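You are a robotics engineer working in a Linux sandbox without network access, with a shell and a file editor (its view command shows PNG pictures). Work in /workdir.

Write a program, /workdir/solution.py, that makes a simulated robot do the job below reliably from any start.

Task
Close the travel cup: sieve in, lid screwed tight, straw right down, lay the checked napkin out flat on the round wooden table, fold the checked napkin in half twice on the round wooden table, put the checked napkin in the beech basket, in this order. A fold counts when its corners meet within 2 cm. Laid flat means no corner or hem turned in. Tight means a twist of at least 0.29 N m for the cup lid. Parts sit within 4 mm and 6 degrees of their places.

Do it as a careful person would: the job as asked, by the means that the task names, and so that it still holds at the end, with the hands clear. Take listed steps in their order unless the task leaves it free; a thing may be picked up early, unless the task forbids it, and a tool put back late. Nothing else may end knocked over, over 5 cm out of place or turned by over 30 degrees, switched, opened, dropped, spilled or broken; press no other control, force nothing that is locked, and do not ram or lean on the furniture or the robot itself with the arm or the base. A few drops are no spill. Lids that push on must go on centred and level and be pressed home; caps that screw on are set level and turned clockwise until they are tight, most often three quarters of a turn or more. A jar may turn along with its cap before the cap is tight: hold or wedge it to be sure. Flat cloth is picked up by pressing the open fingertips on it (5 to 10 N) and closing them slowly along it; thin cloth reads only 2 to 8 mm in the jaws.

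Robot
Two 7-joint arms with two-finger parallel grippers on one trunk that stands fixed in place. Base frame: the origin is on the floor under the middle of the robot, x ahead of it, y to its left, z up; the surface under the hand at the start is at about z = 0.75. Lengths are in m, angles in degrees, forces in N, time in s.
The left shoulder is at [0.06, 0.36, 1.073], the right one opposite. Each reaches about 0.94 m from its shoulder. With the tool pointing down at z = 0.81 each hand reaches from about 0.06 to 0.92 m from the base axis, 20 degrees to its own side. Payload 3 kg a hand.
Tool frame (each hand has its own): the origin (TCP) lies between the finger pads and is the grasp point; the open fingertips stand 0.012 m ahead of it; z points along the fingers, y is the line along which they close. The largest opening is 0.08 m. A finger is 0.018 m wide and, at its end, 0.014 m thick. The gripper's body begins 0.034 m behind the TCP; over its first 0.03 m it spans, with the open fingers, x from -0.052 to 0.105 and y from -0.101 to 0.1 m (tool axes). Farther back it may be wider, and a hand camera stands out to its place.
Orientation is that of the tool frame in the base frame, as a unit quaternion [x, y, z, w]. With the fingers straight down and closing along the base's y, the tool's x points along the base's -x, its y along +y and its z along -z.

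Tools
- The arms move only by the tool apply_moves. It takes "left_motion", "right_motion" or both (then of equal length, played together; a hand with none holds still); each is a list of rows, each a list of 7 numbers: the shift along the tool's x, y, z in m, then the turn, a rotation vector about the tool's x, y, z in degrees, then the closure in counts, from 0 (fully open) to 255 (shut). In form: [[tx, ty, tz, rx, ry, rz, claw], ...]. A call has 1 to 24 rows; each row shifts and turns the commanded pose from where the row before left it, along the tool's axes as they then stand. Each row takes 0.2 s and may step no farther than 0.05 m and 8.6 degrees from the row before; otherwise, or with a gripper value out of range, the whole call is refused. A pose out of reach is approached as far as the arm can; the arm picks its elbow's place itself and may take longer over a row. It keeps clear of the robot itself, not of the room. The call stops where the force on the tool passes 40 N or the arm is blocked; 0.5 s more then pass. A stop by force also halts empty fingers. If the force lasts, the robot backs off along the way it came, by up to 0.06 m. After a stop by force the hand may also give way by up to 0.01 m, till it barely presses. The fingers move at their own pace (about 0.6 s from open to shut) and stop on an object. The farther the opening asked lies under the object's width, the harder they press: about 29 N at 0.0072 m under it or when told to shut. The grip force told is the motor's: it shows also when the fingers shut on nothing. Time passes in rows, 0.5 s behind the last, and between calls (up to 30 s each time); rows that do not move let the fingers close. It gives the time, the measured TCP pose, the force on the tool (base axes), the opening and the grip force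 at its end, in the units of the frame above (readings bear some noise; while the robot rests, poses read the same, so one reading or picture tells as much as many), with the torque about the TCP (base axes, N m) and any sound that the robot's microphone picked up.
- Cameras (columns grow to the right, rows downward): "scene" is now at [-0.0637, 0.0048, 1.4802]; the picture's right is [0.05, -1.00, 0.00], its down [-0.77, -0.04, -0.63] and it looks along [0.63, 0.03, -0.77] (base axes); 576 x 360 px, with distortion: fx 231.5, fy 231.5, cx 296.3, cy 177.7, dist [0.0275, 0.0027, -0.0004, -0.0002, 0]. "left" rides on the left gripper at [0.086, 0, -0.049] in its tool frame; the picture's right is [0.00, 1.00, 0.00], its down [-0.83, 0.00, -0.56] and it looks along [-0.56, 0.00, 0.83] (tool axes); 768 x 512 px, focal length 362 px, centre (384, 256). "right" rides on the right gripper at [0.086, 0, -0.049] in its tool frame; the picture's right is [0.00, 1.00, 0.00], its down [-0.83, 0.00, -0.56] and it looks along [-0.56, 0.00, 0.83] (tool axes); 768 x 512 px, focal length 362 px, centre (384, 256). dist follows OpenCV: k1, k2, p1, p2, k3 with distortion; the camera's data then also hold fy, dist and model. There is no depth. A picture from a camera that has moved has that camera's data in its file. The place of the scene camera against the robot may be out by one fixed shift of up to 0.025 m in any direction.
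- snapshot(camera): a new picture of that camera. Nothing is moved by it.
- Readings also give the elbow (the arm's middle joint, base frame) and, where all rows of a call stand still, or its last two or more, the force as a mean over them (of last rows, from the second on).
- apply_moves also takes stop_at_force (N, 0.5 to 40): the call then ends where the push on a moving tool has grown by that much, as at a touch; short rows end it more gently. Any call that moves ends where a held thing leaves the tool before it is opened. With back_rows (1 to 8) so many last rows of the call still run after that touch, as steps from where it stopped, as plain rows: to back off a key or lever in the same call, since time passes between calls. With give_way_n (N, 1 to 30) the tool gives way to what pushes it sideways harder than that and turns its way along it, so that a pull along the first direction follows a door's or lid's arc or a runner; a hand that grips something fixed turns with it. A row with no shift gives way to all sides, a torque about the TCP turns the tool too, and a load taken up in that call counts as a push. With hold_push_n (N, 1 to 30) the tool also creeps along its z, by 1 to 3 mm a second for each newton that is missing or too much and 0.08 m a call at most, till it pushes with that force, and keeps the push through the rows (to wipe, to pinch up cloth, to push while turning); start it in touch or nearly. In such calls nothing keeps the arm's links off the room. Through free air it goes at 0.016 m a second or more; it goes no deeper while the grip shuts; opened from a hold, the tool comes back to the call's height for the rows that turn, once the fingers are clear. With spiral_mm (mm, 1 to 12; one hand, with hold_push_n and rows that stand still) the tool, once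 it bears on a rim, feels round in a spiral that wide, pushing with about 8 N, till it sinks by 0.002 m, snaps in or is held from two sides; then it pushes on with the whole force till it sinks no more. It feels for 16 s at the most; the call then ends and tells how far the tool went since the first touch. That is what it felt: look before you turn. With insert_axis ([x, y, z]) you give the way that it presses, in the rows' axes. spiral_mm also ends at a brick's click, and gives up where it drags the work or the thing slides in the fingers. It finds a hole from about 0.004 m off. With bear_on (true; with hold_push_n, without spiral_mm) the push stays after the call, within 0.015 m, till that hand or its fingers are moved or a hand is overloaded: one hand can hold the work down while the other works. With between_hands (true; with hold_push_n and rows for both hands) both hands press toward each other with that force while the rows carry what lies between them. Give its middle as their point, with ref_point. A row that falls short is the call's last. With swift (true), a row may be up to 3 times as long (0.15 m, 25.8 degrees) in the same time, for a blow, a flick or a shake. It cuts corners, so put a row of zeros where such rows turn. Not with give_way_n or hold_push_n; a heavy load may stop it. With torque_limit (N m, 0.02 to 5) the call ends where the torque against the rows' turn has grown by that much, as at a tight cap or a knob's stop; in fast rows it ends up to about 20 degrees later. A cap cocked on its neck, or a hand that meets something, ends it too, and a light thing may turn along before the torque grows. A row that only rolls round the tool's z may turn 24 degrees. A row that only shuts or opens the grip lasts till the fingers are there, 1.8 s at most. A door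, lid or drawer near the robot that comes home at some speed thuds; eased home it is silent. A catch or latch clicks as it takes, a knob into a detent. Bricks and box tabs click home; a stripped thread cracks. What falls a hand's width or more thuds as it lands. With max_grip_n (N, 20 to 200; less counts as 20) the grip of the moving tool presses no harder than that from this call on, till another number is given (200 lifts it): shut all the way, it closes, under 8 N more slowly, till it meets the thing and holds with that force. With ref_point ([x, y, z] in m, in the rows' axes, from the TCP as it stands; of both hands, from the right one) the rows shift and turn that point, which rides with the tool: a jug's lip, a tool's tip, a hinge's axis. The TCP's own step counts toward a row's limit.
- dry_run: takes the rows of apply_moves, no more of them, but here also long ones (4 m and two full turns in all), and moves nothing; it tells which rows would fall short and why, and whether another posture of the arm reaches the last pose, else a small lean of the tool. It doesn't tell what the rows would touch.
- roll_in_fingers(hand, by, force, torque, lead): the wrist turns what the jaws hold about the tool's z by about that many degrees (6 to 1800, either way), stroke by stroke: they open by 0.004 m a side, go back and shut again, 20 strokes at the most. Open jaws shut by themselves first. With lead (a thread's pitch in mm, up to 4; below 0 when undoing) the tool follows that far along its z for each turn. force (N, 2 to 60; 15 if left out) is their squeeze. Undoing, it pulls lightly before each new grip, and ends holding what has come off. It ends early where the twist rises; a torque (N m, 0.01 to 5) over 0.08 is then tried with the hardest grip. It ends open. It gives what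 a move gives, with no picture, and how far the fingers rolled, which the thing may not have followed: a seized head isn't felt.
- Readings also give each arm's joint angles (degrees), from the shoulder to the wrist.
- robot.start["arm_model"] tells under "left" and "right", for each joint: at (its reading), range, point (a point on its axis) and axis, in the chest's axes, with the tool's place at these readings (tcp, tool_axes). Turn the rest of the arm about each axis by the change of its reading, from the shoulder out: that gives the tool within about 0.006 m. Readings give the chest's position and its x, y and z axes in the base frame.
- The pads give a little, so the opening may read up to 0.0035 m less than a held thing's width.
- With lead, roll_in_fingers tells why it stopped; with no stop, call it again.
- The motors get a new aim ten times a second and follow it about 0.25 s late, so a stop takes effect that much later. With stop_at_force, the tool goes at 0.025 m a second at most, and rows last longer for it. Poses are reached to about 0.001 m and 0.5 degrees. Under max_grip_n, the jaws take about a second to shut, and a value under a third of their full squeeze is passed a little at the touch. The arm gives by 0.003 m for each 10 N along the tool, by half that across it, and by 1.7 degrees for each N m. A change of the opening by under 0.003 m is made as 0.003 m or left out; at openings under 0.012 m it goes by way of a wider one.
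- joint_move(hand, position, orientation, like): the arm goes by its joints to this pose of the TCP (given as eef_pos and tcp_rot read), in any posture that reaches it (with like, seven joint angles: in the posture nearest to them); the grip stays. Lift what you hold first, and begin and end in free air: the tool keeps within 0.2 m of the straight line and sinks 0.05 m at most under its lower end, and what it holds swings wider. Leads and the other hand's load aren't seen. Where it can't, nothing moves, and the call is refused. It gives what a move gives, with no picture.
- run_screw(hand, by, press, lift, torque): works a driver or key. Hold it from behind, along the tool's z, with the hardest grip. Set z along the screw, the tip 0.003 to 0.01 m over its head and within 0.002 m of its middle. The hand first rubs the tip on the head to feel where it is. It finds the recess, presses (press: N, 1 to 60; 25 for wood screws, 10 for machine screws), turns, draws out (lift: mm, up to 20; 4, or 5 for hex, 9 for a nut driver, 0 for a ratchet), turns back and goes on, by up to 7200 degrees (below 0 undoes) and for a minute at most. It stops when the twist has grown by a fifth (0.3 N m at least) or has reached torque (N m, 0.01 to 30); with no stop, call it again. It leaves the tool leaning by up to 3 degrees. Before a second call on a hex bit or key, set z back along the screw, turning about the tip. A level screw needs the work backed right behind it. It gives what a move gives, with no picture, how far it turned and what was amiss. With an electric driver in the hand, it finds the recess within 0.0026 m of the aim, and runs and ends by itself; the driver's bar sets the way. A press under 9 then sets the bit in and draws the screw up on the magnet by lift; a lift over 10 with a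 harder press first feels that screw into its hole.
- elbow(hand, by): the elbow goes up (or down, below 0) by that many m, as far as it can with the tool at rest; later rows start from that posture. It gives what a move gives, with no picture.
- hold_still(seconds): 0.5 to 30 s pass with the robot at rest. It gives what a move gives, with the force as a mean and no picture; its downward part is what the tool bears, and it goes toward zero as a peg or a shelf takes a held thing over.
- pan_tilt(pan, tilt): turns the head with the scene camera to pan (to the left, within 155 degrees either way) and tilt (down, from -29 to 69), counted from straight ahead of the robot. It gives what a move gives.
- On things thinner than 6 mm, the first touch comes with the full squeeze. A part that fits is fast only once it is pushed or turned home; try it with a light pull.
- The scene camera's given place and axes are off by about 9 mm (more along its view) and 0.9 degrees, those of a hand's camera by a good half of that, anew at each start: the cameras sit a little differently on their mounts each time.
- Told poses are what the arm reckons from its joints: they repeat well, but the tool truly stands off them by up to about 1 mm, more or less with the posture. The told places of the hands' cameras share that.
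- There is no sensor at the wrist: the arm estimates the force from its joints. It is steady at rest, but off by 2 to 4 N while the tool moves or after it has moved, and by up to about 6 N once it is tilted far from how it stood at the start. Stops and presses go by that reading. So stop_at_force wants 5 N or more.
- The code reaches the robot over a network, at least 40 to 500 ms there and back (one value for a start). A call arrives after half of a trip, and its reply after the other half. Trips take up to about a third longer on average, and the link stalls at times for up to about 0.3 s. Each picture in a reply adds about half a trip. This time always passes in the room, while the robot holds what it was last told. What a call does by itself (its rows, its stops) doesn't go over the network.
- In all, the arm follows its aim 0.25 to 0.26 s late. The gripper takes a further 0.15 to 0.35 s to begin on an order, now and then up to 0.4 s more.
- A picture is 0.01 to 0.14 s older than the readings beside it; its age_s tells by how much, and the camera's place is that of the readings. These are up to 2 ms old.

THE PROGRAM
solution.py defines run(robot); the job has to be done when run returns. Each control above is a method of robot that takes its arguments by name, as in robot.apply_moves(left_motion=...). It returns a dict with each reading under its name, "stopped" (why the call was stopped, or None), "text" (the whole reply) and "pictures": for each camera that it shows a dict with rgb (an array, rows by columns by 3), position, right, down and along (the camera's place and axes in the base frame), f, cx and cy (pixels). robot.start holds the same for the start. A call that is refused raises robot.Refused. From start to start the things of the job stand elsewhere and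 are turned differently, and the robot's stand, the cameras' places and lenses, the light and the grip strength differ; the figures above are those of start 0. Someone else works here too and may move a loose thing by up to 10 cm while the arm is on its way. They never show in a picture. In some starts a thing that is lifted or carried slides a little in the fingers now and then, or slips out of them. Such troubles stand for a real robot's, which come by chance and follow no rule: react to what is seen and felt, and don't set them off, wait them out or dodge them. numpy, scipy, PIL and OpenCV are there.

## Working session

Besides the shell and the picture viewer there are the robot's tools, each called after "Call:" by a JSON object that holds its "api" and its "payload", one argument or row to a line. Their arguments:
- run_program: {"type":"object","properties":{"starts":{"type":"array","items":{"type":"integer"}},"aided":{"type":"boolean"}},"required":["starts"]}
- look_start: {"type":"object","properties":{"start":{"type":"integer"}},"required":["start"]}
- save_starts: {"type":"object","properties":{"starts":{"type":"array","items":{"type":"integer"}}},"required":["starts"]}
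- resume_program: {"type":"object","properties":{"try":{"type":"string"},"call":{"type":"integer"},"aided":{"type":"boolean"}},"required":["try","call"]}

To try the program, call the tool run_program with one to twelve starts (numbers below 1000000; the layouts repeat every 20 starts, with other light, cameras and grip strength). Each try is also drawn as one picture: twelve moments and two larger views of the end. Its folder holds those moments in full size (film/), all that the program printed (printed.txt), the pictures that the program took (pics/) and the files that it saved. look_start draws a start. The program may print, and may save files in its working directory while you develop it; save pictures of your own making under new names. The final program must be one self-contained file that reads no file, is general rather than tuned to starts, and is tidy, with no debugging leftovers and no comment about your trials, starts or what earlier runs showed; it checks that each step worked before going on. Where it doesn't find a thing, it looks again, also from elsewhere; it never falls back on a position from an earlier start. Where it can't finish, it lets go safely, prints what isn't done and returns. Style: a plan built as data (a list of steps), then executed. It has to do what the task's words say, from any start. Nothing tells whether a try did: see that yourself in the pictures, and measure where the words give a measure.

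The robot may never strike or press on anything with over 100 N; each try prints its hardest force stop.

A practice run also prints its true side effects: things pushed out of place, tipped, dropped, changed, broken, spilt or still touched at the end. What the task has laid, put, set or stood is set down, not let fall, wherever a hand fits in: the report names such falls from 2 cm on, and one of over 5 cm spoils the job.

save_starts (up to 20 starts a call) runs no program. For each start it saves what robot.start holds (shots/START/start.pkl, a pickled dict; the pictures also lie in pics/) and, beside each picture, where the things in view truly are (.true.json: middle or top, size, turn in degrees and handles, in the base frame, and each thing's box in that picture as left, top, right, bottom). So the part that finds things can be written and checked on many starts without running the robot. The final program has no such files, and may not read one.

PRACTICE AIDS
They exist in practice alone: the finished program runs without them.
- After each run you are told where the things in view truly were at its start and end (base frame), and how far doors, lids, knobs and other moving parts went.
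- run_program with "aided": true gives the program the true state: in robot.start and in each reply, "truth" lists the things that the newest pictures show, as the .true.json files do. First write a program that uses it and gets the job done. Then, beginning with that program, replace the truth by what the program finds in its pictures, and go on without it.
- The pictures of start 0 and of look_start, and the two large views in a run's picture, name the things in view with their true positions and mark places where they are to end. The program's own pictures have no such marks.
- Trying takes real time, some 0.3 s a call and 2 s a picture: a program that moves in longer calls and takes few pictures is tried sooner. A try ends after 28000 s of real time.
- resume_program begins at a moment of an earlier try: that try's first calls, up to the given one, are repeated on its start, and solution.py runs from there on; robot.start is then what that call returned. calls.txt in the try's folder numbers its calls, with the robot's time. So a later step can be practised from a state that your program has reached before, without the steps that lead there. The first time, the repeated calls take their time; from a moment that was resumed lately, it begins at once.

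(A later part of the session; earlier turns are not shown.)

```bash
cd /workdir; sed -n 341,670p src/h_cloth.py
```

```text
            while min(spare_reach("right", dict(to=at(spot - back * forward, TOUCH), azimuth=180, lean=LEVEL)),
                      self.scene.free(spot - back * forward)) < 0.005:
                spot += 0.005 * forward
            self.slide(spot, self.azimuth + 180, OPEN, dict(by=-back * forward, rows=2))
            self.look()

    def gathered(self, hand):
        """How much of the far and of the near half a hand has drawn in, from the checks beside it."""
        azimuth = self.between_hands()[1]
        napkin, inward = self.napkin_in(self.scene.view(hand)), unit(azimuth - 90 * SIDE[hand])
        place = at(self.arms.place(hand), napkin.z)
        return [-0.075 - napkin.seam(place + 0.075 * way, way, inward, white, 2, -0.097)
                for way, white in ((unit(azimuth), not self.white["far"]), (-unit(azimuth), self.white["far"]))]

    def is_pinched_evenly(self):
        lean = -20 * unit(self.between_hands()[1] + 90)
        self.arms.go("right", dict(lean=lean, by=0.002 * UP), dict(rows=2), turn=5)
        uneven = max(abs(np.subtract(*self.gathered(hand))) for hand in HANDS)
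        self.arms.go("right", dict(lean=LEVEL, by=-0.002 * UP), turn=5)
        return uneven < 0.008

    def pinch_midline(self):
        """Pinch up both ends of the napkin's midline, anew if a hand draws in more of one half than of the other."""
        for tries_left in reversed(range(self.PINCH_TRIES)):
            spots = self.midline_spots(self.seen)
            if length((spots["right"]["to"] - SHOULDER["right"])[:2]) < CRAMPED + 0.08:
                self.set_elbow(ELBOW_OUT)
            with suppress(Failed):
                self.take_up(dict(reversed(spots.items())), lambda hand: [dict(jaws=0), dict(rows=2)], self.PINCH_PUSH)
                if not tries_left or self.is_pinched_evenly():
                    return
                self.spread(spots)
            self.lift_off()
            self.look()
        raise Failed("the fingers get no hold on the cloth")

    def fold_once(self):
        """Lift the napkin by its midline, so that both halves hang alike, and lay it down toward the robot."""
        arms, obstacles = self.arms, self.scene.obstacles()
        self.draw_within_reach()
        curve = self.tent_curve(*best_choice(lambda choice: self.tent_cost(*choice, obstacles),
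                                             [(-0.03, 0.06), (-0.03, 0.03), (-12, 12)]))
        self.pinch_midline()
        middle, start, half = self.between_hands()
        curve, half = [(*key, half - 0.0005) for key in curve], half - 0.0005
        forward = unit(curve[0][2])
        self.carry((middle, HELD, start, half), (middle, curve[0][1], start, half), curve[0], step=0.02, hinged=True)
        arms.each(HANDS, dict(rows=3))
        self.carry(*curve, step=0.015, hinged=True)
        arms.each(HANDS, dict(jaws=0.03, by=-0.013 * forward - 0.001 * UP, rows=3),
                  dict(by=-self.PINCH_SPAN / 3 * forward + 0.003 * UP, rows=2), dict(z=TABLE + 0.05), step=0.012)
        self.lift_off()
        self.fold_azimuth, self.scene.napkin_place = curve[0][2] + 90, curve[-1][0] + HALF / 3 * forward
        self.even_out(self.strip_hems)

    def strip_hems(self):
        """How the layers meet at the two open corners of the napkin folded once."""
        napkin, white = self.look(self.scene.napkin_place, 0.35, 0.002), self.white
        _, far, near, _ = napkin.quad(self.fold_azimuth)
        along = self.fold_azimuth = heading(far - near)
        return (napkin.hems(far, (along + 90, along + 180), (white["far"], white["left"]))
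                + napkin.hems(near, (along + 90, along), (white["far"], not white["left"])))

    def is_folded_once(self):
        short = max(hem.short for hem in self.strip_hems())
        quad = self.seen.quad(self.fold_azimuth)
        far, right, near, _ = length(quad - np.roll(quad, -1, 0))
        return short < 0.02 and right < NAPKIN + 0.022 and max(far, near) < HALF + 0.022 and self.seen.checks >= 45

    # -- the second fold

    def fold_stages(self, near, azimuth, drag):
        """The hands' waypoints that matter when the strip's end at `near` is scooped, drawn back and carried over."""
        half, start, end = HALF / 2 + 0.005 - self.END_INSET, self.LONG_FLAP - drag, NAPKIN - drag - self.SHORT_FLAP
        stages = [(-0.005, TOUCH, 0, 0, 0), (0.036, TOUCH, 0, 0, OPEN), (start, HELD, -8, 6, 0),
                  (start + self.CARRY, HELD + self.CARRY, 0, 6, 0), (end - 0.075, TOUCH + self.CARRY, 0, 6, 0),
                  (end, TOUCH, 6, 3, 0), (end + 0.02, TOUCH, 8, 3, 0.04), (end + 0.02, TOUCH + 0.05, 8, 3, 0.04)]
        return [side_by_side(near + along * unit(azimuth), z, azimuth, half, pitch, splay, jaws=jaws)
                for along, z, pitch, splay, jaws in stages]

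    def fold_cost(self, middle, azimuth, drag, obstacles):
        forward = unit(azimuth)
        strip = placed(square_outline(NAPKIN + 0.01, HALF + 0.005), np.r_[middle, 0, 0, azimuth])
        end = middle + (HALF / 2 - drag) * forward
        packet = placed(square_outline(HALF + 0.01, HALF + 0.01), np.r_[end, 0, 0, azimuth])
        stages = self.fold_stages(middle - HALF * forward, azimuth, drag)
        reach, room = self.margins(stages, obstacles)
        ease = 0.008 + 0.2 * (length((stages[0]["right"]["to"] - SHOULDER["right"])[:2]) - CRAMPED)
        gaps = np.minimum([self.scene.free(np.vstack([strip, packet])).min(), reach, room - 0.008, ease], 0.008)
        return -gaps.sum() + 0.025 * drag - 0.018 * middle[0] + 1e-4 * abs(azimuth - self.azimuth)

    def glide(self, outline, start, goal, grip_turn, overhang=0.02):
        """Slide the folded cloth past the things about; `start` and `goal` each give its middle and its azimuth."""
        way, turn = [], goal[1] - start[1]
        for share in np.linspace(0, 1, 10)[1:]:
            straight = start[0] + share * (goal[0] - start[0])
            places = grid(straight, 0.06 * (share < 1), 0.004).reshape(-1, 3)
            turned = placed(outline, [0, 0, 0, 0, 0, start[1] + share * turn])
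            gaps = self.scene.free(places[:, None] + turned, overhang).min(1)
            worth = np.minimum(gaps, 0.012) - 0.1 * length(places - straight)
            way.append(dict(to=places[worth.argmax(), :2], turn=turn / 9))
        self.slide(start[0], start[1] + grip_turn, OPEN, *way)

    def turn_strip(self, napkin):
        """Turn the strip end on to the robot and slide it to where both hands can fold it."""
        obstacles = self.scene.obstacles()
        obstacles = obstacles[length((obstacles - self.centre)[:, :2]) < 0.35]
        along, across, skew, _ = best_choice(
            lambda c: self.fold_cost(self.lane(c[0], c[1]), self.azimuth + c[2], c[3], obstacles),
            [(-0.04, 0.17), (-0.09, 0.09), (-12, 12), (0, 0.2)])
        start = (napkin.quad(self.fold_azimuth).mean(0), self.fold_azimuth)
        goal = self.scene.napkin_place, self.fold_azimuth = self.lane(along, across), self.azimuth + skew
        self.glide(square_outline(NAPKIN + 0.01, HALF + 0.005), start, goal, 270)

    def fold_twice(self):
        """Take the strip's near end by both corners and lay it on the far end."""
        self.turn_strip(self.seen)
        far = self.take_end(self.look())
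        self.carry_over(far)
        grips = self.lay_flap(far)
        self.loose_corner = far["right"]
        self.keep_left_clear()
        for share in (0.5, 0.96, 0):
            grip, corner = ((1 - share) * places["right"] + share * places["left"] for places in (grips, far))
            self.unroll(grip, self.fold_azimuth, (corner - grip) @ unit(self.fold_azimuth))
        self.even_out(self.packet_hems)

    def take_end(self, napkin):
        """Scoop up the strip's near end and draw it back as far as the fold needs; returns the far corners."""
        far_left, far_right, near_right, near_left = quad = napkin.quad(self.fold_azimuth)
        azimuth = self.fold_azimuth = heading(far_left + far_right - near_left - near_right)
        forward, left, obstacles = unit(azimuth), unit(azimuth + 90), self.scene.obstacles()
        drag = min(np.arange(0, 0.2, 0.004), key=lambda drag: self.fold_cost(quad.mean(0), azimuth, drag, obstacles))
        hems = {}
        for hand, corner in (("right", near_right), ("left", near_left)):
            outward = SIDE[hand] * left
            side = napkin.edge(corner + 0.04 * (forward - outward), outward, 0.035)
            hems[hand] = napkin.edge(side - self.END_INSET * outward, -forward)
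        self.set_elbow(ELBOW_OUT)
        self.scoop(hems, forward, self.END_SPAN, self.END_PUSH, self.END_TILT, TOUCH + 0.001)
        middle, start, half = self.between_hands()
        self.arms.move(by_hand(side_by_side(middle - 0.3 * drag * forward, HELD, start, half - 0.0005, 0, 5),
                               side_by_side(middle - drag * forward, HELD, start, half - 0.0005, -6, 6)), step=0.015)
        self.scene.napkin_place = quad.mean(0) - drag * forward
        return {"left": far_left - drag * forward, "right": far_right - drag * forward}

    def see_far_corners(self, far):
        """Bring the far corners up to date from the hands' cameras; returns what each of them shows of the napkin."""
        self.check_grip()
        seen = {hand: self.napkin_in(self.scene.view(hand), 0.003, far[hand]) for hand in HANDS}
        for hand, napkin in seen.items():
            tip = napkin.tip(far[hand], unit(self.fold_azimuth + 45 * SIDE[hand]))
            far[hand] = far[hand] if tip is None else tip
        return seen

    def carry_over(self, far):
        """Carry the held end over the strip and pin it down where a long flap would reach the far corners."""
        arms, (middle, start, half), azimuth = self.arms, self.between_hands(), self.fold_azimuth
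        forward = unit(azimuth)

        def near_goal(back, z, pitch, splay, **more):
            self.fold_azimuth = azimuth + np.clip(wrap(heading(far["left"] - far["right"]) - 90 - azimuth), -4, 4)
            ahead, left = unit(self.fold_azimuth), unit(self.fold_azimuth + 90)
            along = (far["left"] - far["right"]) @ ahead / 2 - self.LONG_FLAP - back
            place = far["right"] + along * ahead + (self.LAY_INSET + half) * left
            return side_by_side(place, z, self.fold_azimuth, half, pitch, splay, **more)

        arms.move(by_hand(side_by_side(middle + 0.01 * forward, HELD + 0.007, start, half, -6, 6),
                          side_by_side(middle + self.CARRY * forward, HELD + self.CARRY, start, half, 0, 6),
                          near_goal(self.CARRY, TOUCH + self.CARRY, 0, 6), near_goal(0.028, TOUCH + 0.03, 4, 4),
                          {hand: dict(rows=2) for hand in HANDS}), step=0.015)
        self.see_far_corners(far)
        arms.move(by_hand(near_goal(0.001, TOUCH + 0.005, 4, 3), near_goal(0, TOUCH + 0.003, 4, 3, rows=2)), step=0.015)
        arms.press({hand: [dict(rows=4)] for hand in HANDS}, 6)

    def flap_pull(self, hand, napkin, corner):
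        """How much farther a hand should draw the held end; the checks behind its fingers tell the flap's length."""
        forward, inward = unit(self.fold_azimuth), unit(self.fold_azimuth - 90 * SIDE[hand])
        behind = at(self.arms.place(hand), TABLE + 0.004) - 0.04 * forward - 0.011 * inward
        usual = 0.04 + (self.SHORT_FLAP + self.LONG_FLAP) / 2 + 0.003
        hem = -napkin.seam(behind, -forward, inward, not self.white["left"], 1, -usual)
        pull, pose = np.clip((corner - behind) @ forward + 0.002 - hem, 0, 0.03), self.arms.waypoint(self.arms.aim[hand])
        while pull > 0 and clearance(self.scene.obstacles(), dict(pose, to=pose["to"] + (pull + 0.02) * forward)) < 0.004:
            pull = max(pull - 0.003, 0)
        return pull

    def lay_flap(self, far):
        """Draw the held end on till its hem will meet the far one and let go of it; returns where the hands were."""
        arms, forward = self.arms, unit(self.fold_azimuth)
        for _ in range(2):
            pulls = {hand: self.flap_pull(hand, seen, far[hand]) for hand, seen in self.see_far_corners(far).items()}
            pulls["left"] = np.clip(pulls["left"], pulls["right"] - 0.008, pulls["right"] + 0.008)
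            goals = {hand: at(arms.place(hand)) + pull * forward for hand, pull in pulls.items()}
            left = normed(goals["left"] - goals["right"])
            aside = np.clip(self.LAY_INSET - (goals["right"] - far["right"]) @ left, -0.008, 0.008)
            if max(*pulls.values(), abs(aside)) < 0.004:
                break
            arms.move({hand: [dict(z=TOUCH + 0.012, rows=2), dict(by=pull * forward + aside * left, rows=4),
                              dict(z=TOUCH + 0.003, rows=2)] for hand, pull in pulls.items()})
            arms.press({hand: [dict(rows=4)] for hand in HANDS}, 6)
        grips = {hand: arms.place(hand) for hand in HANDS}
        arms.press({hand: [dict(jaws=0.04, by=0.019 * forward + 0.001 * UP, rows=4), dict(rows=2)] for hand in HANDS}, 6)
        arms.each(HANDS, dict(z=TOUCH + 0.009, rows=2), dict(z=TOUCH + 0.06), step=0.015)
        self.lift_off()
        return grips

    def unroll(self, place, azimuth, flap):
        """Lay the gathered hem out: one finger pins the cloth while the other strokes on, and so up to the hem."""
        arms, forward, hem = self.arms, unit(azimuth), np.clip(flap - 0.008, 0.035, 0.07)

        def stance(z, behind, ahead, pitch, rows=1):
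            """The waypoint with the two fingers that far ahead of the place, and leaning forward by the pitch."""
            slope, jaws = np.sin(np.radians(pitch)), ahead - behind
            shift = (behind + jaws / 2 - 0.012 * slope) * forward + (jaws / 2 + 0.01) * abs(slope) * UP
            return dict(to=at(place, z) + shift, azimuth=azimuth - 90, lean=pitch * forward, jaws=jaws, rows=rows)

        start = (-0.05, -0.046, 0.8)
        stroke = [(-0.05, -0.015, 0.8, 4), (-0.05, 0.03, 10, 6), (-0.05, 0.03, 10), (-0.05, 0.03, 0, 3)]
        step = [(-0.05, 0.03, -5, 2), (0, 0.03, -8, 5), (0, 0.03, -8), (0, 0.03, 0.8, 2)]
        iron = [(0, hem, 0.8, 4), (0, hem, -1, 2), (0, hem, -1, 3)]
        self.land({"right": stance(TOUCH + 0.003, *start)}, self.STROKE_PUSH)
        z = arms.aim["right"][2] - stance(0, *start)["to"][2]
        arms.press({"right": [stance(z, *key) for key in stroke + step + iron]}, self.STROKE_PUSH)
        arms.go("right", dict(by=0.01 * UP), dict(z=TOUCH + 0.06))

    def packet(self):
        """Look straight down on the corner at which the napkin's own four corners lie; returns the packet's quad."""
        napkin = self.look(self.loose_corner + 0.035 * unit(self.fold_azimuth + 135), 0.32, 0.005)
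        quad = napkin.quad(self.fold_azimuth)
        self.loose_corner, self.fold_azimuth = quad[1], heading(quad[3] - quad[1]) - 135
        return quad

    def packet_hems(self):
        """How the layers meet at the loose corners of the napkin folded twice."""
        tip, white = self.packet()[1], (not self.white["left"], not self.white["far"])
        return self.seen.hems(tip, (self.fold_azimuth + 180, self.fold_azimuth + 90), white)

    def is_folded_twice(self):
        short = length([max(hem.short, 0) for hem in self.packet_hems()])
        quad = self.seen.quad(self.fold_azimuth)
        return short < 0.022 and length(quad - np.roll(quad, 1, 0)).max() < HALF + 0.03 and self.seen.checks >= 22

    # -- into the basket

    def stow(self):
        """Take the packet by its four corners together and lay it along a diagonal of the basket."""
        self.find_basket()
        edge, inward = self.slide_to_edge(self.packet())
        self.take_at_edge(edge, inward)
        self.lay_in_basket(inward)

    def find_basket(self):
        scene = self.scene
        sight = looking_at(scene.place("basket"), 0.36, self.azimuth + 180, 24, 10)
        if not scene.refind([scene.view_from("right", sight)], "basket"):
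            raise Failed("the basket is not to be seen")

    def under_edge(self, edge, inward, out, height, jaws=OPEN, **more):
        """The waypoint with the right hand's lower fingertip that far outside the table's edge and above it."""
        pose = dict(azimuth=inward + 90, lean=self.EDGE_LEAN * unit(inward), jaws=jaws, **more)
        tip = edge - out * unit(inward) + height * UP
        return dict(pose, to=tip + tool_axes(pose["azimuth"], pose["lean"]) @ (0, jaws / 2, -0.012))

    def slide_to_edge(self, quad):
        """Slide the packet till its loose corners hang over the table's edge; returns that place and the way in."""
        table, square = self.scene.place("table"), square_outline(HALF + 0.008, HALF + 0.008)
        to_middle, toward = length(quad[1] - quad.mean(0)), heading(SHOULDER["right"] - table)

        def layout(bearing, skew):
            edge, inward = table + TABLE_RADIUS * unit(bearing), bearing - 180 + skew
            return edge, inward, edge + (to_middle - self.OVERHANG) * unit(inward)

        def cost(choice):
            edge, inward, middle = layout(*choice)
            room = self.scene.free(placed(square, np.r_[middle, 0, 0, inward - 135]), 0.08).min()
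            reach = spare_reach("right", self.under_edge(edge, inward, 0.045, 0))
            return -min(room, 0.012) - 0.15 * min(reach, 0.08) + 5e-5 * abs(choice[1])

        edge, inward, middle = layout(*best_choice(cost, [(toward % 360 + 5, toward % 360 + 45), (-10, 18)]))
        start = (quad.mean(0), self.fold_azimuth)
        self.glide(square, start, (middle, wrap(inward - 135, self.fold_azimuth - 90)), 225, 0.08)
        return edge, inward

    def take_at_edge(self, edge, inward):
        """Hook the lower finger under the hanging corners, raise them and shut the jaws on them."""
        arms, at_edge = self.arms, partial(self.under_edge, edge, inward)
        self.scene.travel("right", dict(to=edge + 0.2 * UP + 0.05 * unit(inward), azimuth=inward + 90, jaws=OPEN))
        arms.swing("right", ELBOW_IN, at_edge(0.03, 0.11))
        arms.go("right", at_edge(0.045, 0.05), at_edge(0.048, -0.052), dict(rows=1))
        arms.feel({"right": [at_edge(0.007, -0.052)]}, stop_at_force=6)
        arms.go("right", at_edge(0.008, -0.03), at_edge(0.01, -0.012), at_edge(self.EDGE_GAP, 0.002), dict(rows=1),
                step=0.008)
        arms.go("right", at_edge(self.EDGE_GAP, 0.002, 0.013, rows=10), at_edge(self.EDGE_GAP, 0.002, 0), dict(rows=2),
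                max_grip_n=200)
        arms.go("right", dict(by=0.04 * UP + 0.005 * unit(inward)), step=0.015)
        self.check_grip(["right"])

    def lay_in_basket(self, inward):
        arms, basket, flap = self.arms, self.scene.place("basket"), self.OVERHANG - self.EDGE_GAP
        hang = HALF * np.sqrt(2) - flap + 0.004
        top, near = TOUCH + hang, flap - 0.105

        def laying(azimuth):
            return [reaching("right", at(basket + along * unit(azimuth), z), azimuth + 90) for along, z in (
                (0.135, top + 0.055), (0.135, top), (near + 0.025, TABLE + 0.055), (near, TABLE + 0.035))]

        azimuth = wrap(self.scene.poses["basket"][5] + 45, inward, 90)
        arms.go("right", dict(by=0.5 * hang * unit(inward), z=top + 0.05, lean=LEVEL), dict(rows=3), step=0.02)
        way = laying(azimuth)
        arms.go("right", way[0], dict(rows=4), *way[1:], step=0.015, turn=5)
        self.check_grip(["right"])
        arms.go("right", dict(jaws=0.03, by=-0.012 * unit(azimuth), rows=6), dict(rows=2), dict(z=TABLE + 0.1))
        self.floor, self.scene.napkin_place = BASKET_FLOOR, basket
        self.loose_corner, self.fold_azimuth = basket - 0.12 * unit(azimuth), azimuth - 135

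    def is_stowed(self):
        return self.is_folded_twice() and self.scene.outside("basket", self.seen.outline).max() < -0.002

    def let_go(self):
        """Set down whatever cloth the hands hold, open them and raise them."""
        arms = self.arms
        for hand in HANDS:
            if 0.0008 < arms.width(hand) < 0.02 and arms.aim[hand][2] > HELD + 0.03:
                arms.feel({hand: [dict(z=HELD + 0.03)]}, stop_at_force=10)
        arms.feel({hand: [dict(jaws=0.05), dict(rows=3), dict(z=max(arms.aim[hand][2], 0.88))] for hand in HANDS})
```

```bash
cd /workdir; cat src/d_napkin.py; cat tmp/x40.py; cat tools/says.sh tools/L.sh
```

```text
# ---------------------------------------------------------------- the napkin

NAPKIN = 0.33
CHECK = NAPKIN / 10
STRIPE = 0.0112

Corner = namedtuple("Corner", "tip inward white_hems doubt")
# A place on the outline, the way out there, and how far the top layer ends short of it.
Hem = namedtuple("Hem", "place outward short")


def band(inside, white_hem):
    """Whether the checks are green this far inside a hem of that kind."""
    return inside % CHECK > STRIPE if white_hem else inside % CHECK < CHECK - STRIPE


class Napkin:
    """The napkin as one view shows it: its outline at height z, counter-clockwise in 1 mm steps."""

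    def __init__(self, view, near, others=(), z=TABLE + 0.001, colour=pale):
        self.view, self.z, self.others = view, z, list(others)
        ground = grid(at(near, z), 0.35, 0.001)
        pixels = view.pixels(ground)
        free = view.shows(pixels, self.others).astype(np.uint8)
        checks = cv2.morphologyEx(free & (view.read(green, pixels) > 0.035), cv2.MORPH_OPEN, np.ones((3, 3)))
        if checks.sum() < 1500:
            raise Failed("the napkin is not in view")
        away, tone = cv2.distanceTransform(1 - checks, cv2.DIST_L2, 5), view.read(colour, pixels)
        wood = np.median(tone[(free > 0) & (away > 18) & (away < 40)])
        cloth = ndimage.binary_fill_holes((free > 0) & (away < 17) & (tone > wood + 0.035))
        labels, count = ndimage.label(cv2.morphologyEx(cloth.astype(np.uint8), cv2.MORPH_OPEN, np.ones((2, 2))))
        worth = checks / (0.02 + length((ground - near)[..., :2])) ** 2
        cloth = labels == 1 + np.argmax(ndimage.sum(worth, labels, range(1, count + 1)))
        rim = max(cv2.findContours(cloth.astype(np.uint8), cv2.RETR_EXTERNAL, cv2.CHAIN_APPROX_NONE)[0], key=len)
        rim = ndimage.gaussian_filter1d(ground[rim[:, 0, 1], rim[:, 0, 0]], 1.0, axis=0, mode="wrap")
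        run = np.r_[0, np.cumsum(length(np.diff(rim, axis=0)))]
        self.outline = np.stack([np.interp(np.arange(0, run[-1], 0.001), run, column) for column in rim.T], 1)
        self.normals = np.cross(normed(np.roll(self.outline, -6, 0) - np.roll(self.outline, 6, 0)), UP)
        self.area, self.middle = cloth.sum() * 1e-6, ground[cloth].mean(0)
        self.whole = view.shows(view.pixels(self.middle + 1.03 * (self.outline - self.middle))).all()
        self.green_level = 0.45 * np.median(view.read(green, pixels)[cloth & (checks > 0)])
        labels, count = ndimage.label(ndimage.binary_erosion(cloth & self.is_green(ground), iterations=2))
        sizes = np.bincount(labels.ravel())[1:]
        self.checks = int(np.sum((sizes > 130) & (sizes < 650)))

    def is_green(self, points):
        return self.view.read(green, self.view.pixels(points)) > self.green_level

    def corners(self):
        """The napkin's own corners that lie open: square, sharp, and with the checks running along their hems."""
        outline, found = self.outline, []
        ahead, behind = np.roll(outline, -15, 0) - outline, np.roll(outline, 15, 0) - outline
        angles = (heading(behind.T) - heading(ahead.T)) % 360
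        for i in np.nonzero((angles == ndimage.minimum_filter1d(angles, 31, mode="wrap")) & (angles < 130))[0]:
            hems = [outline[(i + way * np.arange(4, 26)) % len(outline)] for way in (1, -1)]
            ways = [np.linalg.svd(hem - hem.mean(0))[2][0] for hem in hems]
            ways = [way * np.sign(way @ (hem.mean(0) - outline[i])) for way, hem in zip(ways, hems)]
            back = np.linalg.lstsq(np.stack([ways[0], -ways[1]], 1), hems[1].mean(0) - hems[0].mean(0), rcond=None)[0]
            tip = hems[0].mean(0) + back[0] * ways[0]
            s, t = np.meshgrid(*[np.arange(0.003, 0.029, 0.001)] * 2)
            seen = self.is_green(tip + s[..., None] * ways[0] + t[..., None] * ways[1])
            wrong, white = min((np.mean(seen != (band(s, a) & band(t, b))), a + b) for a in (0, 1) for b in (0, 1))
            doubt = wrong + abs(ways[0] @ ways[1] - 0.08) / 2 + 30 * length(outline - tip).min()
            found.append(Corner(tip, heading(ways[0] + ways[1]), white, doubt))
        return sorted(found, key=lambda corner: corner.doubt)

    def has_white_hem(self, outward):
        """Whether the hem that faces this way is the white one, rather than the hem opposite."""
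        shares = [self.is_green(self.outline[self.normals @ way > 0.9] - 0.005 * way).mean() for way in (outward, -outward)]
        return shares[0] < shares[1]

    def seam(self, point, along, across, from_white, checks=2, middle=0.0):
        """How far along from a point, near `middle`, the pattern starts anew as at a white hem or as at a green one.

        The stripes are read over so many checks' length round the point, on a band that runs across from it.
        """
        s, t = np.meshgrid(np.arange(-0.5, 0.5, 0.01) * checks * CHECK, np.arange(0.003, 0.029, 0.001))
        pixels = self.view.pixels(point + s[..., None] * along + t[..., None] * across)
        tone = np.ma.masked_array(self.view.read(green, pixels), ~self.view.shows(pixels, self.others))
        pallor = (tone.mean(1, keepdims=True) - tone).filled(0)
        stripe = np.angle(np.sum(pallor * np.exp(2j * np.pi * s / CHECK))) / (2 * np.pi) * CHECK
        return wrap(stripe + (-0.5 if from_white else 0.5) * STRIPE, middle, CHECK)

    def top_corner(self, tip, inward, white_hems):
        """The corner of the top layer near a corner of the outline, and how well the checks there bear it out.

        `inward` holds the azimuths that lead in from the layer's two hems, `white_hems` the kinds of these.
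        """
        s, t = np.meshgrid(np.arange(-0.004, 0.125, 0.001), np.arange(-0.008, 0.09, 0.001), indexing="ij")
        u, v = s[:70, :70] - s.min(), t[:70, :70] - t.min()
        fade = np.exp(-np.hypot(u, v) / 0.04)
        checks = np.float32(((band(u, white_hems[0]) & band(v, white_hems[1])) - 0.5) * fade / fade.sum())
        best = (-np.inf, None, 0.0)
        for skews in itertools.product((-6, 0, 6), repeat=2):
            points = tip + s[..., None] * unit(inward[0] + skews[0]) + t[..., None] * unit(inward[1] + skews[1])
            agree = 0.5 + 2 * cv2.matchTemplate(np.float32(self.is_green(points) - 0.5), checks, cv2.TM_CCORR)
            worth = agree - 3.5 * s[:len(agree), :1]
            cell = np.unravel_index(worth.argmax(), worth.shape)
            best = max(best, (worth[cell], points[cell], agree[cell]), key=lambda found: found[0])
        return best[1:]

    def hems(self, tip, inward, white_hems):
        """How the layers meet at the two hems next to a corner of the outline."""
        top, support = self.top_corner(tip, inward, white_hems)
        if support < 0.7:
            raise Failed("the top layer's corner is not to be seen")
        ways = [unit(azimuth) for azimuth in inward]
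        places = [self.edge(top + 0.02 * way + 0.016 * other, -way) for way, other in (ways, ways[::-1])]
        return [Hem(place, -way, (top - place) @ way) for place, way in zip(places, ways)]

    def edge(self, point, outward, band=0.008):
        """The outline's farthest place from `point` in a direction."""
        offsets = self.outline - point
        near = (np.abs(offsets @ np.cross(UP, outward)) < band) & (offsets @ outward > 0)
        if not near.any():
            raise Failed("the napkin does not lie where it should")
        return at(point + np.percentile(offsets[near] @ outward, 75) * outward, self.z)

    def tip(self, near, outward, within=0.04):
        """The outline's outermost point near a place, or None where it cannot be seen."""
        points = self.outline[length((self.outline - near)[:, :2]) < within]
        if not len(points):
            return None
        tip = points[(points @ outward).argmax()]
        clear = self.view.shows(self.view.pixels(tip + circles((0.004, 0.0), count=8))).all()
        return tip if clear and length((tip - near)[:2]) < within - 0.003 else None

    def quad(self, azimuth):
        """Where the four sides meet: far left, far right, near right and near left, looking along the azimuth."""
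        box = cv2.minAreaRect((self.outline[:, :2] * 1000).astype(np.float32))
        forward, lines = wrap(box[2], azimuth, 90), []
        for side in range(4):
            outward, along = unit(forward + 90 - 90 * side), unit(forward - 90 * side)
            out, run = self.outline @ outward, self.outline @ along
            keep = (self.normals @ outward > 0.85) & (out > out.max() - 0.04)
            if keep.sum() < 40:
                raise Failed("the napkin has no straight sides")
            slope, offset = np.polyfit(run[keep], out[keep], 1)
            lines.append(np.r_[(outward - slope * along)[:2], offset])
        pairs = np.array([[lines[side], lines[(side + 1) % 4]] for side in range(4)])
        return np.array([at(np.linalg.solve(pair[:, :2], pair[:, 2]), self.z) for pair in pairs])


VAR=[(.046,12),(.06,12),(.052,18),(.06,7),(.07,20),(.052,10)]
CUP={0:'',1:'',15:'',4:'sieve',8:'lid',5:'lid'}
def tweak(plan,spy,arms,scene,cup,n,sid):
    K=dict(i=0); N=5 if sid in CUP else 11; n.PINCH_TRIES=N+3
    if sid not in CUP: virtual(scene); plan=[s for s in plan if not any(k in s.name for k in('sieve','lid','straw'))]
    else:
        room=cup.room
        def rm(name,g):
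            if name==CUP[sid] and not cup.cup_shift.any() and sys._getframe(1).f_code.co_name=='pick': return -1
            return room(name,g)
        cup.room=rm
    spots,even,gath=n.midline_spots,n.is_pinched_evenly,n.gathered
    def sp(napkin):
        if sys._getframe(1).f_code.co_name=='pinch_midline':
            n.PINCH_SPAN,n.PINCH_PUSH=VAR[(K['i']+sid)%6] if K['i']<N else VAR[(1,5)[sid%2]]; K['i']+=1; K['T']=spy.T.copy(); K['g']=[]; log('TRY',K['i'],n.PINCH_SPAN,n.PINCH_PUSH,spy.things['napkin']['lies_open'])
        return spots(napkin)
    def ga(h):
        g=gath(h); K['g'].append(g); return g
    def ev():
        try: ok=even()
        except Failed as e: log('EVEN',e); ok=False
        d=(spy.T-K['T'])[:,0]; log('PINCH',n.PINCH_SPAN,n.PINCH_PUSH,mm([[-d[0],d[3]],[-d[1],d[2]]]),mm(K['g']),mm([10*arms.width(h) for h in HANDS]),ok)
        return ok and K['i']>N
    n.midline_spots,n.is_pinched_evenly,n.gathered=sp,ev,ga
    return plan
def virtual(scene):
    ob=scene.obstacles
    def obstacles(*but):
        keep=dict(scene.poses); real=ob(*but)
        if 'cup' not in keep: return real
        for nm,z in(('sieve',.889),('lid',.893),('straw',.948)): scene.poses[nm]=np.r_[at(scene.place('cup'),z),0,0,0]
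        both=np.vstack([ob(*but),real[real[:,2]>.9]]); scene.poses.update(keep); return both
    scene.obstacles=obstacles; scene.watch=lambda *a:None
SKIP=()
def run(robot): practise(robot,tweak,skip=SKIP)
#!/bin/bash
for d in /workdir/runs/$1_start*; do echo "== ${d##*start}: $(grep -h '^SAY\|^HEMS' $d/log.txt | sed 's/^SAY //; s/^HEMS \(\[[^]]*\]\).*/h\1/' | tail -n +2 | tr '\n' ' ' | cut -c1-${2:-900})"; done
#!/bin/bash
# L.sh RUN start from to [width] [q]
grep -v '^  ' /workdir/runs/$1_start$2/log.txt | sed 's/<_run_code.*main//; s/<_run_code[<_a-z]*//' | awk -v a=$3 -v b=$4 '/^#/{n=substr($1,2)+0} n>=a&&n<=b' | if [ -n "$6" ]; then cat; else sed 's/ q\[[-0-9,]*\]//g'; fi | cut -c1-${5:-200}
```

```bash
cd /workdir; grep -n "left the tool" runs/040_start*/log.txt | cut -c1-330 | head -30; echo; grep -h "SAY Could" runs/040_start*/log.txt | sort | uniq -c | sort -rn | head -30
```

```text
runs/040_start0/log.txt:414:#380 t759 draw_top<even_out<fold_twice r[692,-409,790] F[-2,0,0] T-0.06 w0.017 g0 q[-13,39,9,107,-10,35,-99] stopped in row 2 (right hand): the held thing left the tool
runs/040_start0/log.txt:427:<run_path>.Failed: a move was stopped: stopped in row 2 (right hand): the held thing left the tool
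runs/040_start0/log.txt:429:SAY Could not fold the napkin twice: a move was stopped: stopped in row 2 (right hand): the held thing left the tool
runs/040_start1/log.txt:457:#407 t836 draw_top<even_out<fold_twice r[602,-433,786] F[1,1,-1] T0.02 w0.0173 g0 q[-9,35,11,116,-11,31,-59] stopped in row 2 (right hand): the held thing left the tool
runs/040_start1/log.txt:470:<run_path>.Failed: a move was stopped: stopped in row 2 (right hand): the held thing left the tool
runs/040_start1/log.txt:472:SAY Could not fold the napkin twice: a move was stopped: stopped in row 2 (right hand): the held thing left the tool
runs/040_start6/log.txt:123:#112 t238 take_up<pinch_midline<fold_once l[492,-218,772] F[1,0,1] T-0.18 w0.0018 g21 q[35,57,23,80,-27,48,-24] r[488,-538,775] F[-1,-1,-3] T-0.08 w0.0019 g22 q[-37,24,12,142,-19,15,-98] stopped in row 3 (left hand): the held thing left the tool
runs/040_start8/log.txt:256:#244 t512 take_up<pinch_midline<fold_once l[556,-213,773] F[0,-3,0] T-0.06 w0.0018 g22 q[34,65,24,65,-27,56,-31] r[551,-523,774] F[0,0,-1] T-0.05 w0.0021 g22 q[-19,28,0,132,-1,20,-107] stopped in row 3 (left hand): the held thing left the tool

      2 SAY Could not fold the napkin twice: a move was stopped: stopped in row 2 (right hand): the held thing left the tool
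      2 SAY Could not fold the napkin once: the left hand fell short of its place
      1 SAY Could not put the straw right down: the straw has moved
      1 SAY Could not put the sieve in: the sieve does not go onto the cup
      1 SAY Could not fold the napkin once: the top layer's corner is not to be seen
      1 SAY Could not fold the napkin once: the right hand fell short of its place
      1 SAY Could not fold the napkin once: the fingers keep catching on the cloth
      1 SAY Could not find the things: it does not look right
```

```bash
cd /workdir; tools/L.sh 040 0 372 384 230; echo; tools/L.sh 040 1 400 410 230; echo; tools/L.sh 040 6 106 114 260; tools/says.sh 040 500
```

```text
#372 t746 travel<look<packet r[721,-405,991] F[-1,-1,0] T0.01 w0.08 g0 
#373 PIC right look<packet<packet_hems [[683,-400,751],[705,-422,752],[691,-427,760],[671,-370,751]] 0.31 0.778
#374 t749 travel<look<packet r[659,-352,1046] F[-2,0,0] T0.03 w0.08 g0 
#375 PIC right look<packet<packet_hems [[683,-400,751],[705,-422,752],[691,-427,760],[671,-370,751]] 0.31 0.778
HEMS [17,1] 0.93
#376 t753 travel<land<draw_top r[686,-410,836] F[-1,0,0] T0.15 w0.0315 g0 
#377 t754 land<draw_top<even_out r[686,-410,767] F[-3,0,1] T0.07 w0.0315 g0 
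#378 t756 land<draw_top<even_out r[688,-409,764] F[-2,-1,11] T0.05 w0.0311 g0 
#379 t758 draw_top<even_out<fold_twice r[694,-409,764] F[-3,-2,12] T0.07 w0.0182 g2 
#380 t759 draw_top<even_out<fold_twice r[692,-409,790] F[-2,0,0] T-0.06 w0.017 g0 stopped in row 2 (right hand): the held thing left the tool
Traceback (most recent call last):
<run_path>.Failed: a move was stopped: stopped in row 2 (right hand): the held thing left the tool

SAY Could not fold the napkin twice: a move was stopped: stopped in row 2 (right hand): the held thing left the tool
#381 t762 let_go l[399,43,1000] F[1,1,0] T0.04 w0.0499 g0 r[691,-409,880] F[-1,-1,-1] T-0.05 w0.0501 g0 
SAY undone 2 t 762

#400 t820 draw_top<even_out<fold_twice r[585,-429,808] F[1,1,-1] T-0.01 w0.0169 g0 
#401 t824 travel<look<packet r[626,-436,991] F[2,0,1] T0.08 w0.0796 g0 
#402 PIC right look<packet<packet_hems [[599,-473,751],[600,-453,766],[584,-444,759],[629,-405,751]] 0.28 0.768
HEMS [25,22] 0.93
#403 t828 travel<land<draw_top r[593,-430,836] F[0,-1,2] T0.09 w0.0396 g0 
#404 t830 land<draw_top<even_out r[592,-430,767] F[1,0,0] T0.05 w0.0396 g0 
#405 t832 land<draw_top<even_out r[594,-430,764] F[-1,-2,13] T-0.04 w0.0392 g1 
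#406 t835 draw_top<even_out<fold_twice r[603,-432,764] F[-3,0,11] T0.02 w0.0184 g2 
#407 t836 draw_top<even_out<fold_twice r[602,-433,786] F[1,1,-1] T0.02 w0.0173 g0 stopped in row 2 (right hand): the held thing left the tool
Traceback (most recent call last):
<run_path>.Failed: a move was stopped: stopped in row 2 (right hand): the held thing left the tool

SAY Could not fold the napkin twice: a move was stopped: stopped in row 2 (right hand): the held thing left the tool
#408 t838 let_go l[399,45,1000] F[-1,1,-1] T-0.03 w0.05 g0 r[602,-434,880] F[0,0,0] T0.11 w0.0504 g0 
SAY undone 2 t 838

#106 PIC right look<pinch_midline<fold_once [[649,-212,751],[563,-458,751],[327,-535,747],[328,-215,746]] 0.91 0.763
TRY 3 0.052 18 0.91
#107 t225 travel<land<take_up r[489,-538,835] F[0,-2,0] T-0.01 w0.0519 g0 
#108 t228 travel<land<take_up l[491,-219,835] F[-1,0,1] T-0.02 w0.0519 g0 
#109 t230 land<take_up<pinch_midline l[492,-218,768] F[-1,0,1] T0.12 w0.0519 g0 r[488,-539,768] F[0,0,0] T0.04 w0.0519 g0 
#110 t231 land<take_up<pinch_midline l[492,-219,764] F[-1,3,9] T0.04 w0.0519 g0 r[489,-539,763] F[-4,0,6] T0.0 w0.052 g0 
#111 t237 take_up<pinch_midline<fold_once l[491,-221,764] F[-2,1,18] T0.04 w0.0068 g5 r[489,-539,763] F[-4,-1,17] T0.01 w0.0075 g4 
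#112 t238 take_up<pinch_midline<fold_once l[492,-218,772] F[1,0,1] T-0.18 w0.0018 g21 r[488,-538,775] F[-1,-1,-3] T-0.08 w0.0019 g22 stopped in row 3 (left hand): the held thing left the tool
#113 t240 lift_off<pinch_midline<fold_once l[460,-200,916] F[0,-26,-1] T-0.12 w0.0019 g22 r[460,-557,912] F[0,28,0] T-0.22 w0.0019 g22 
Traceback (most recent call last):
<run_path>.Failed: the left hand fell short of its place

SAY Could not fold the napkin once: the left hand fell short of its place
#114 t245 let_go l[459,-206,821] F[0,-8,4] T-0.03 w0.0018 g22 stopped in row 3 (left hand): the force on the tool changed by as much as was asked
== 0: twist 0.53 undone 0 t 232 FLAT 0.97 [555,-369] h[0,1] h[3,2] h[0,1] h[1,2] F1 [[-30,0],[-5,-1]] h[22,2] h[21,0] h[17,1] Could not fold the napkin twice: a move was stopped: stopped in row 2 (right hand): the held thing left the tool undone 2 t 762 
== 1: twist 0.56 Could not put the straw right down: the straw has moved undone 0 t 282 FLAT 0.98 [553,-368] h[1,2] h[2,4] h[1,2] h[2,4] F1 [[-50,-15],[-9,-3]] h[25,19] h[25,22] Could not fold the napkin twice: a move was stopped: stopped in row 2 (right hand): the held thing left the tool undone 2 t 838 
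== 10: undone 0 t 53 FLAT 0.98 [554,-368] h[0,1] h[29,32] Could not fold the napkin once: the fingers keep catching on the cloth undone 3 t 881 
== 14: undone 0 t 67 FLAT 0.96 [551,-368] h[3,22] h[-7,2] h[3,19] h[-6,3] Could not fold the napkin once: the right hand fell short of its place undone 3 t 713 
== 15: twist 0.72 undone 0 t 370 FLAT 0.98 [543,-368] h[1,2] h[4,4] h[1,2] h[3,4] F1 [[-5,-1],[1,-4]] h[7,1] h[5,1] F2 21 [-13,-11,-1],[-15,-10,2],[-9,-18,5] 0.769 [537,-401] h[9,1] IN 20 [-8,10,0],[-9,16,3],[-16,10,6] 0.776 [570,-748] undone 0 t 998 
== 2: undone 0 t 54 FLAT 0.98 [554,-369] h[1,2] h[1,5] h[1,2] h[1,4] F1 [[-2,-6],[-3,-7]] h[6,2] h[6,2] F2 9 [4,-2,1],[5,1,8],[2,-2,7] 0.762 [593,-422] h[6,5] IN 7 [0,-2,1],[3,1,6],[2,2,6] 0.768 [562,-740] undone 0 t 787 
== 3: undone 0 t 63 FLAT 0.97 [555,-369] h[2,24] h[-6,3] h[1,15] h[-6,3] h[2,16] h[-6,3] h[2,16] h[-6,3] F1 [[-13,16],[58,26]] CHECK SAYS NO h[2,8] h[3,9] F2 85 [-15,1,-3],[49,56,5],[25,3,-4] 0.771 [589,-435] h[0,13] IN 162 [5,21,-1],[161,-14,-1],[13,-18,-3] 0.804 [559,-719] CHECK SAYS NO undone 0 t 1018 
== 4: Could not find the things: it does not look right Could not put the sieve in: the sieve does not go onto the cup twist 0.67 undone 0 t 520 FLAT 0.96 [558,-369] h[2,1] h[1,11] h[0,1] h[0,11] F1 [[-5,-7],[-17,-11]] h[7,11] h[7,10] F2 13 [6,-6,1],[7,2,2],[2,6,3] 0.76 [595,-447] h[8,12] IN 15 [-1,-4,0],[7,-1,2],[10,5,3] 0.769 [561,-763] undone 0 t 1157 
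== 5: twist 0.5 undone 0 t 323 FLAT 0.98 [546,-367] h[1,3] h[1,8] h[3,3] h[1,8] F1 [[-7,-6],[-7,-6]] h[9,4] h[8,4] F2 11 [4,-5,0],[6,3,7],[-2,2,5] 0.763 [548,-374] h[7,8] IN 12 [-1,0,1],[6,0,8],[6,8,6] 0.767 [570,-742] undone 0 t 869 
== 6: undone 0 t 58 FLAT 0.94 [532,-354] CHECK SAYS NO Could not fold the napkin once: the left hand fell short of its place undone 3 t 253 
== 8: twist 0.54 undone 0 t 376 FLAT 0.98 [554,-370] Could not fold the napkin once: the left hand fell short of its place undone 3 t 528 
== 9: undone 0 t 63 FLAT 0.98 [552,-368] h[3,-2] Could not fold the napkin once: the top layer's corner is not to be seen undone 3 t 730 
```

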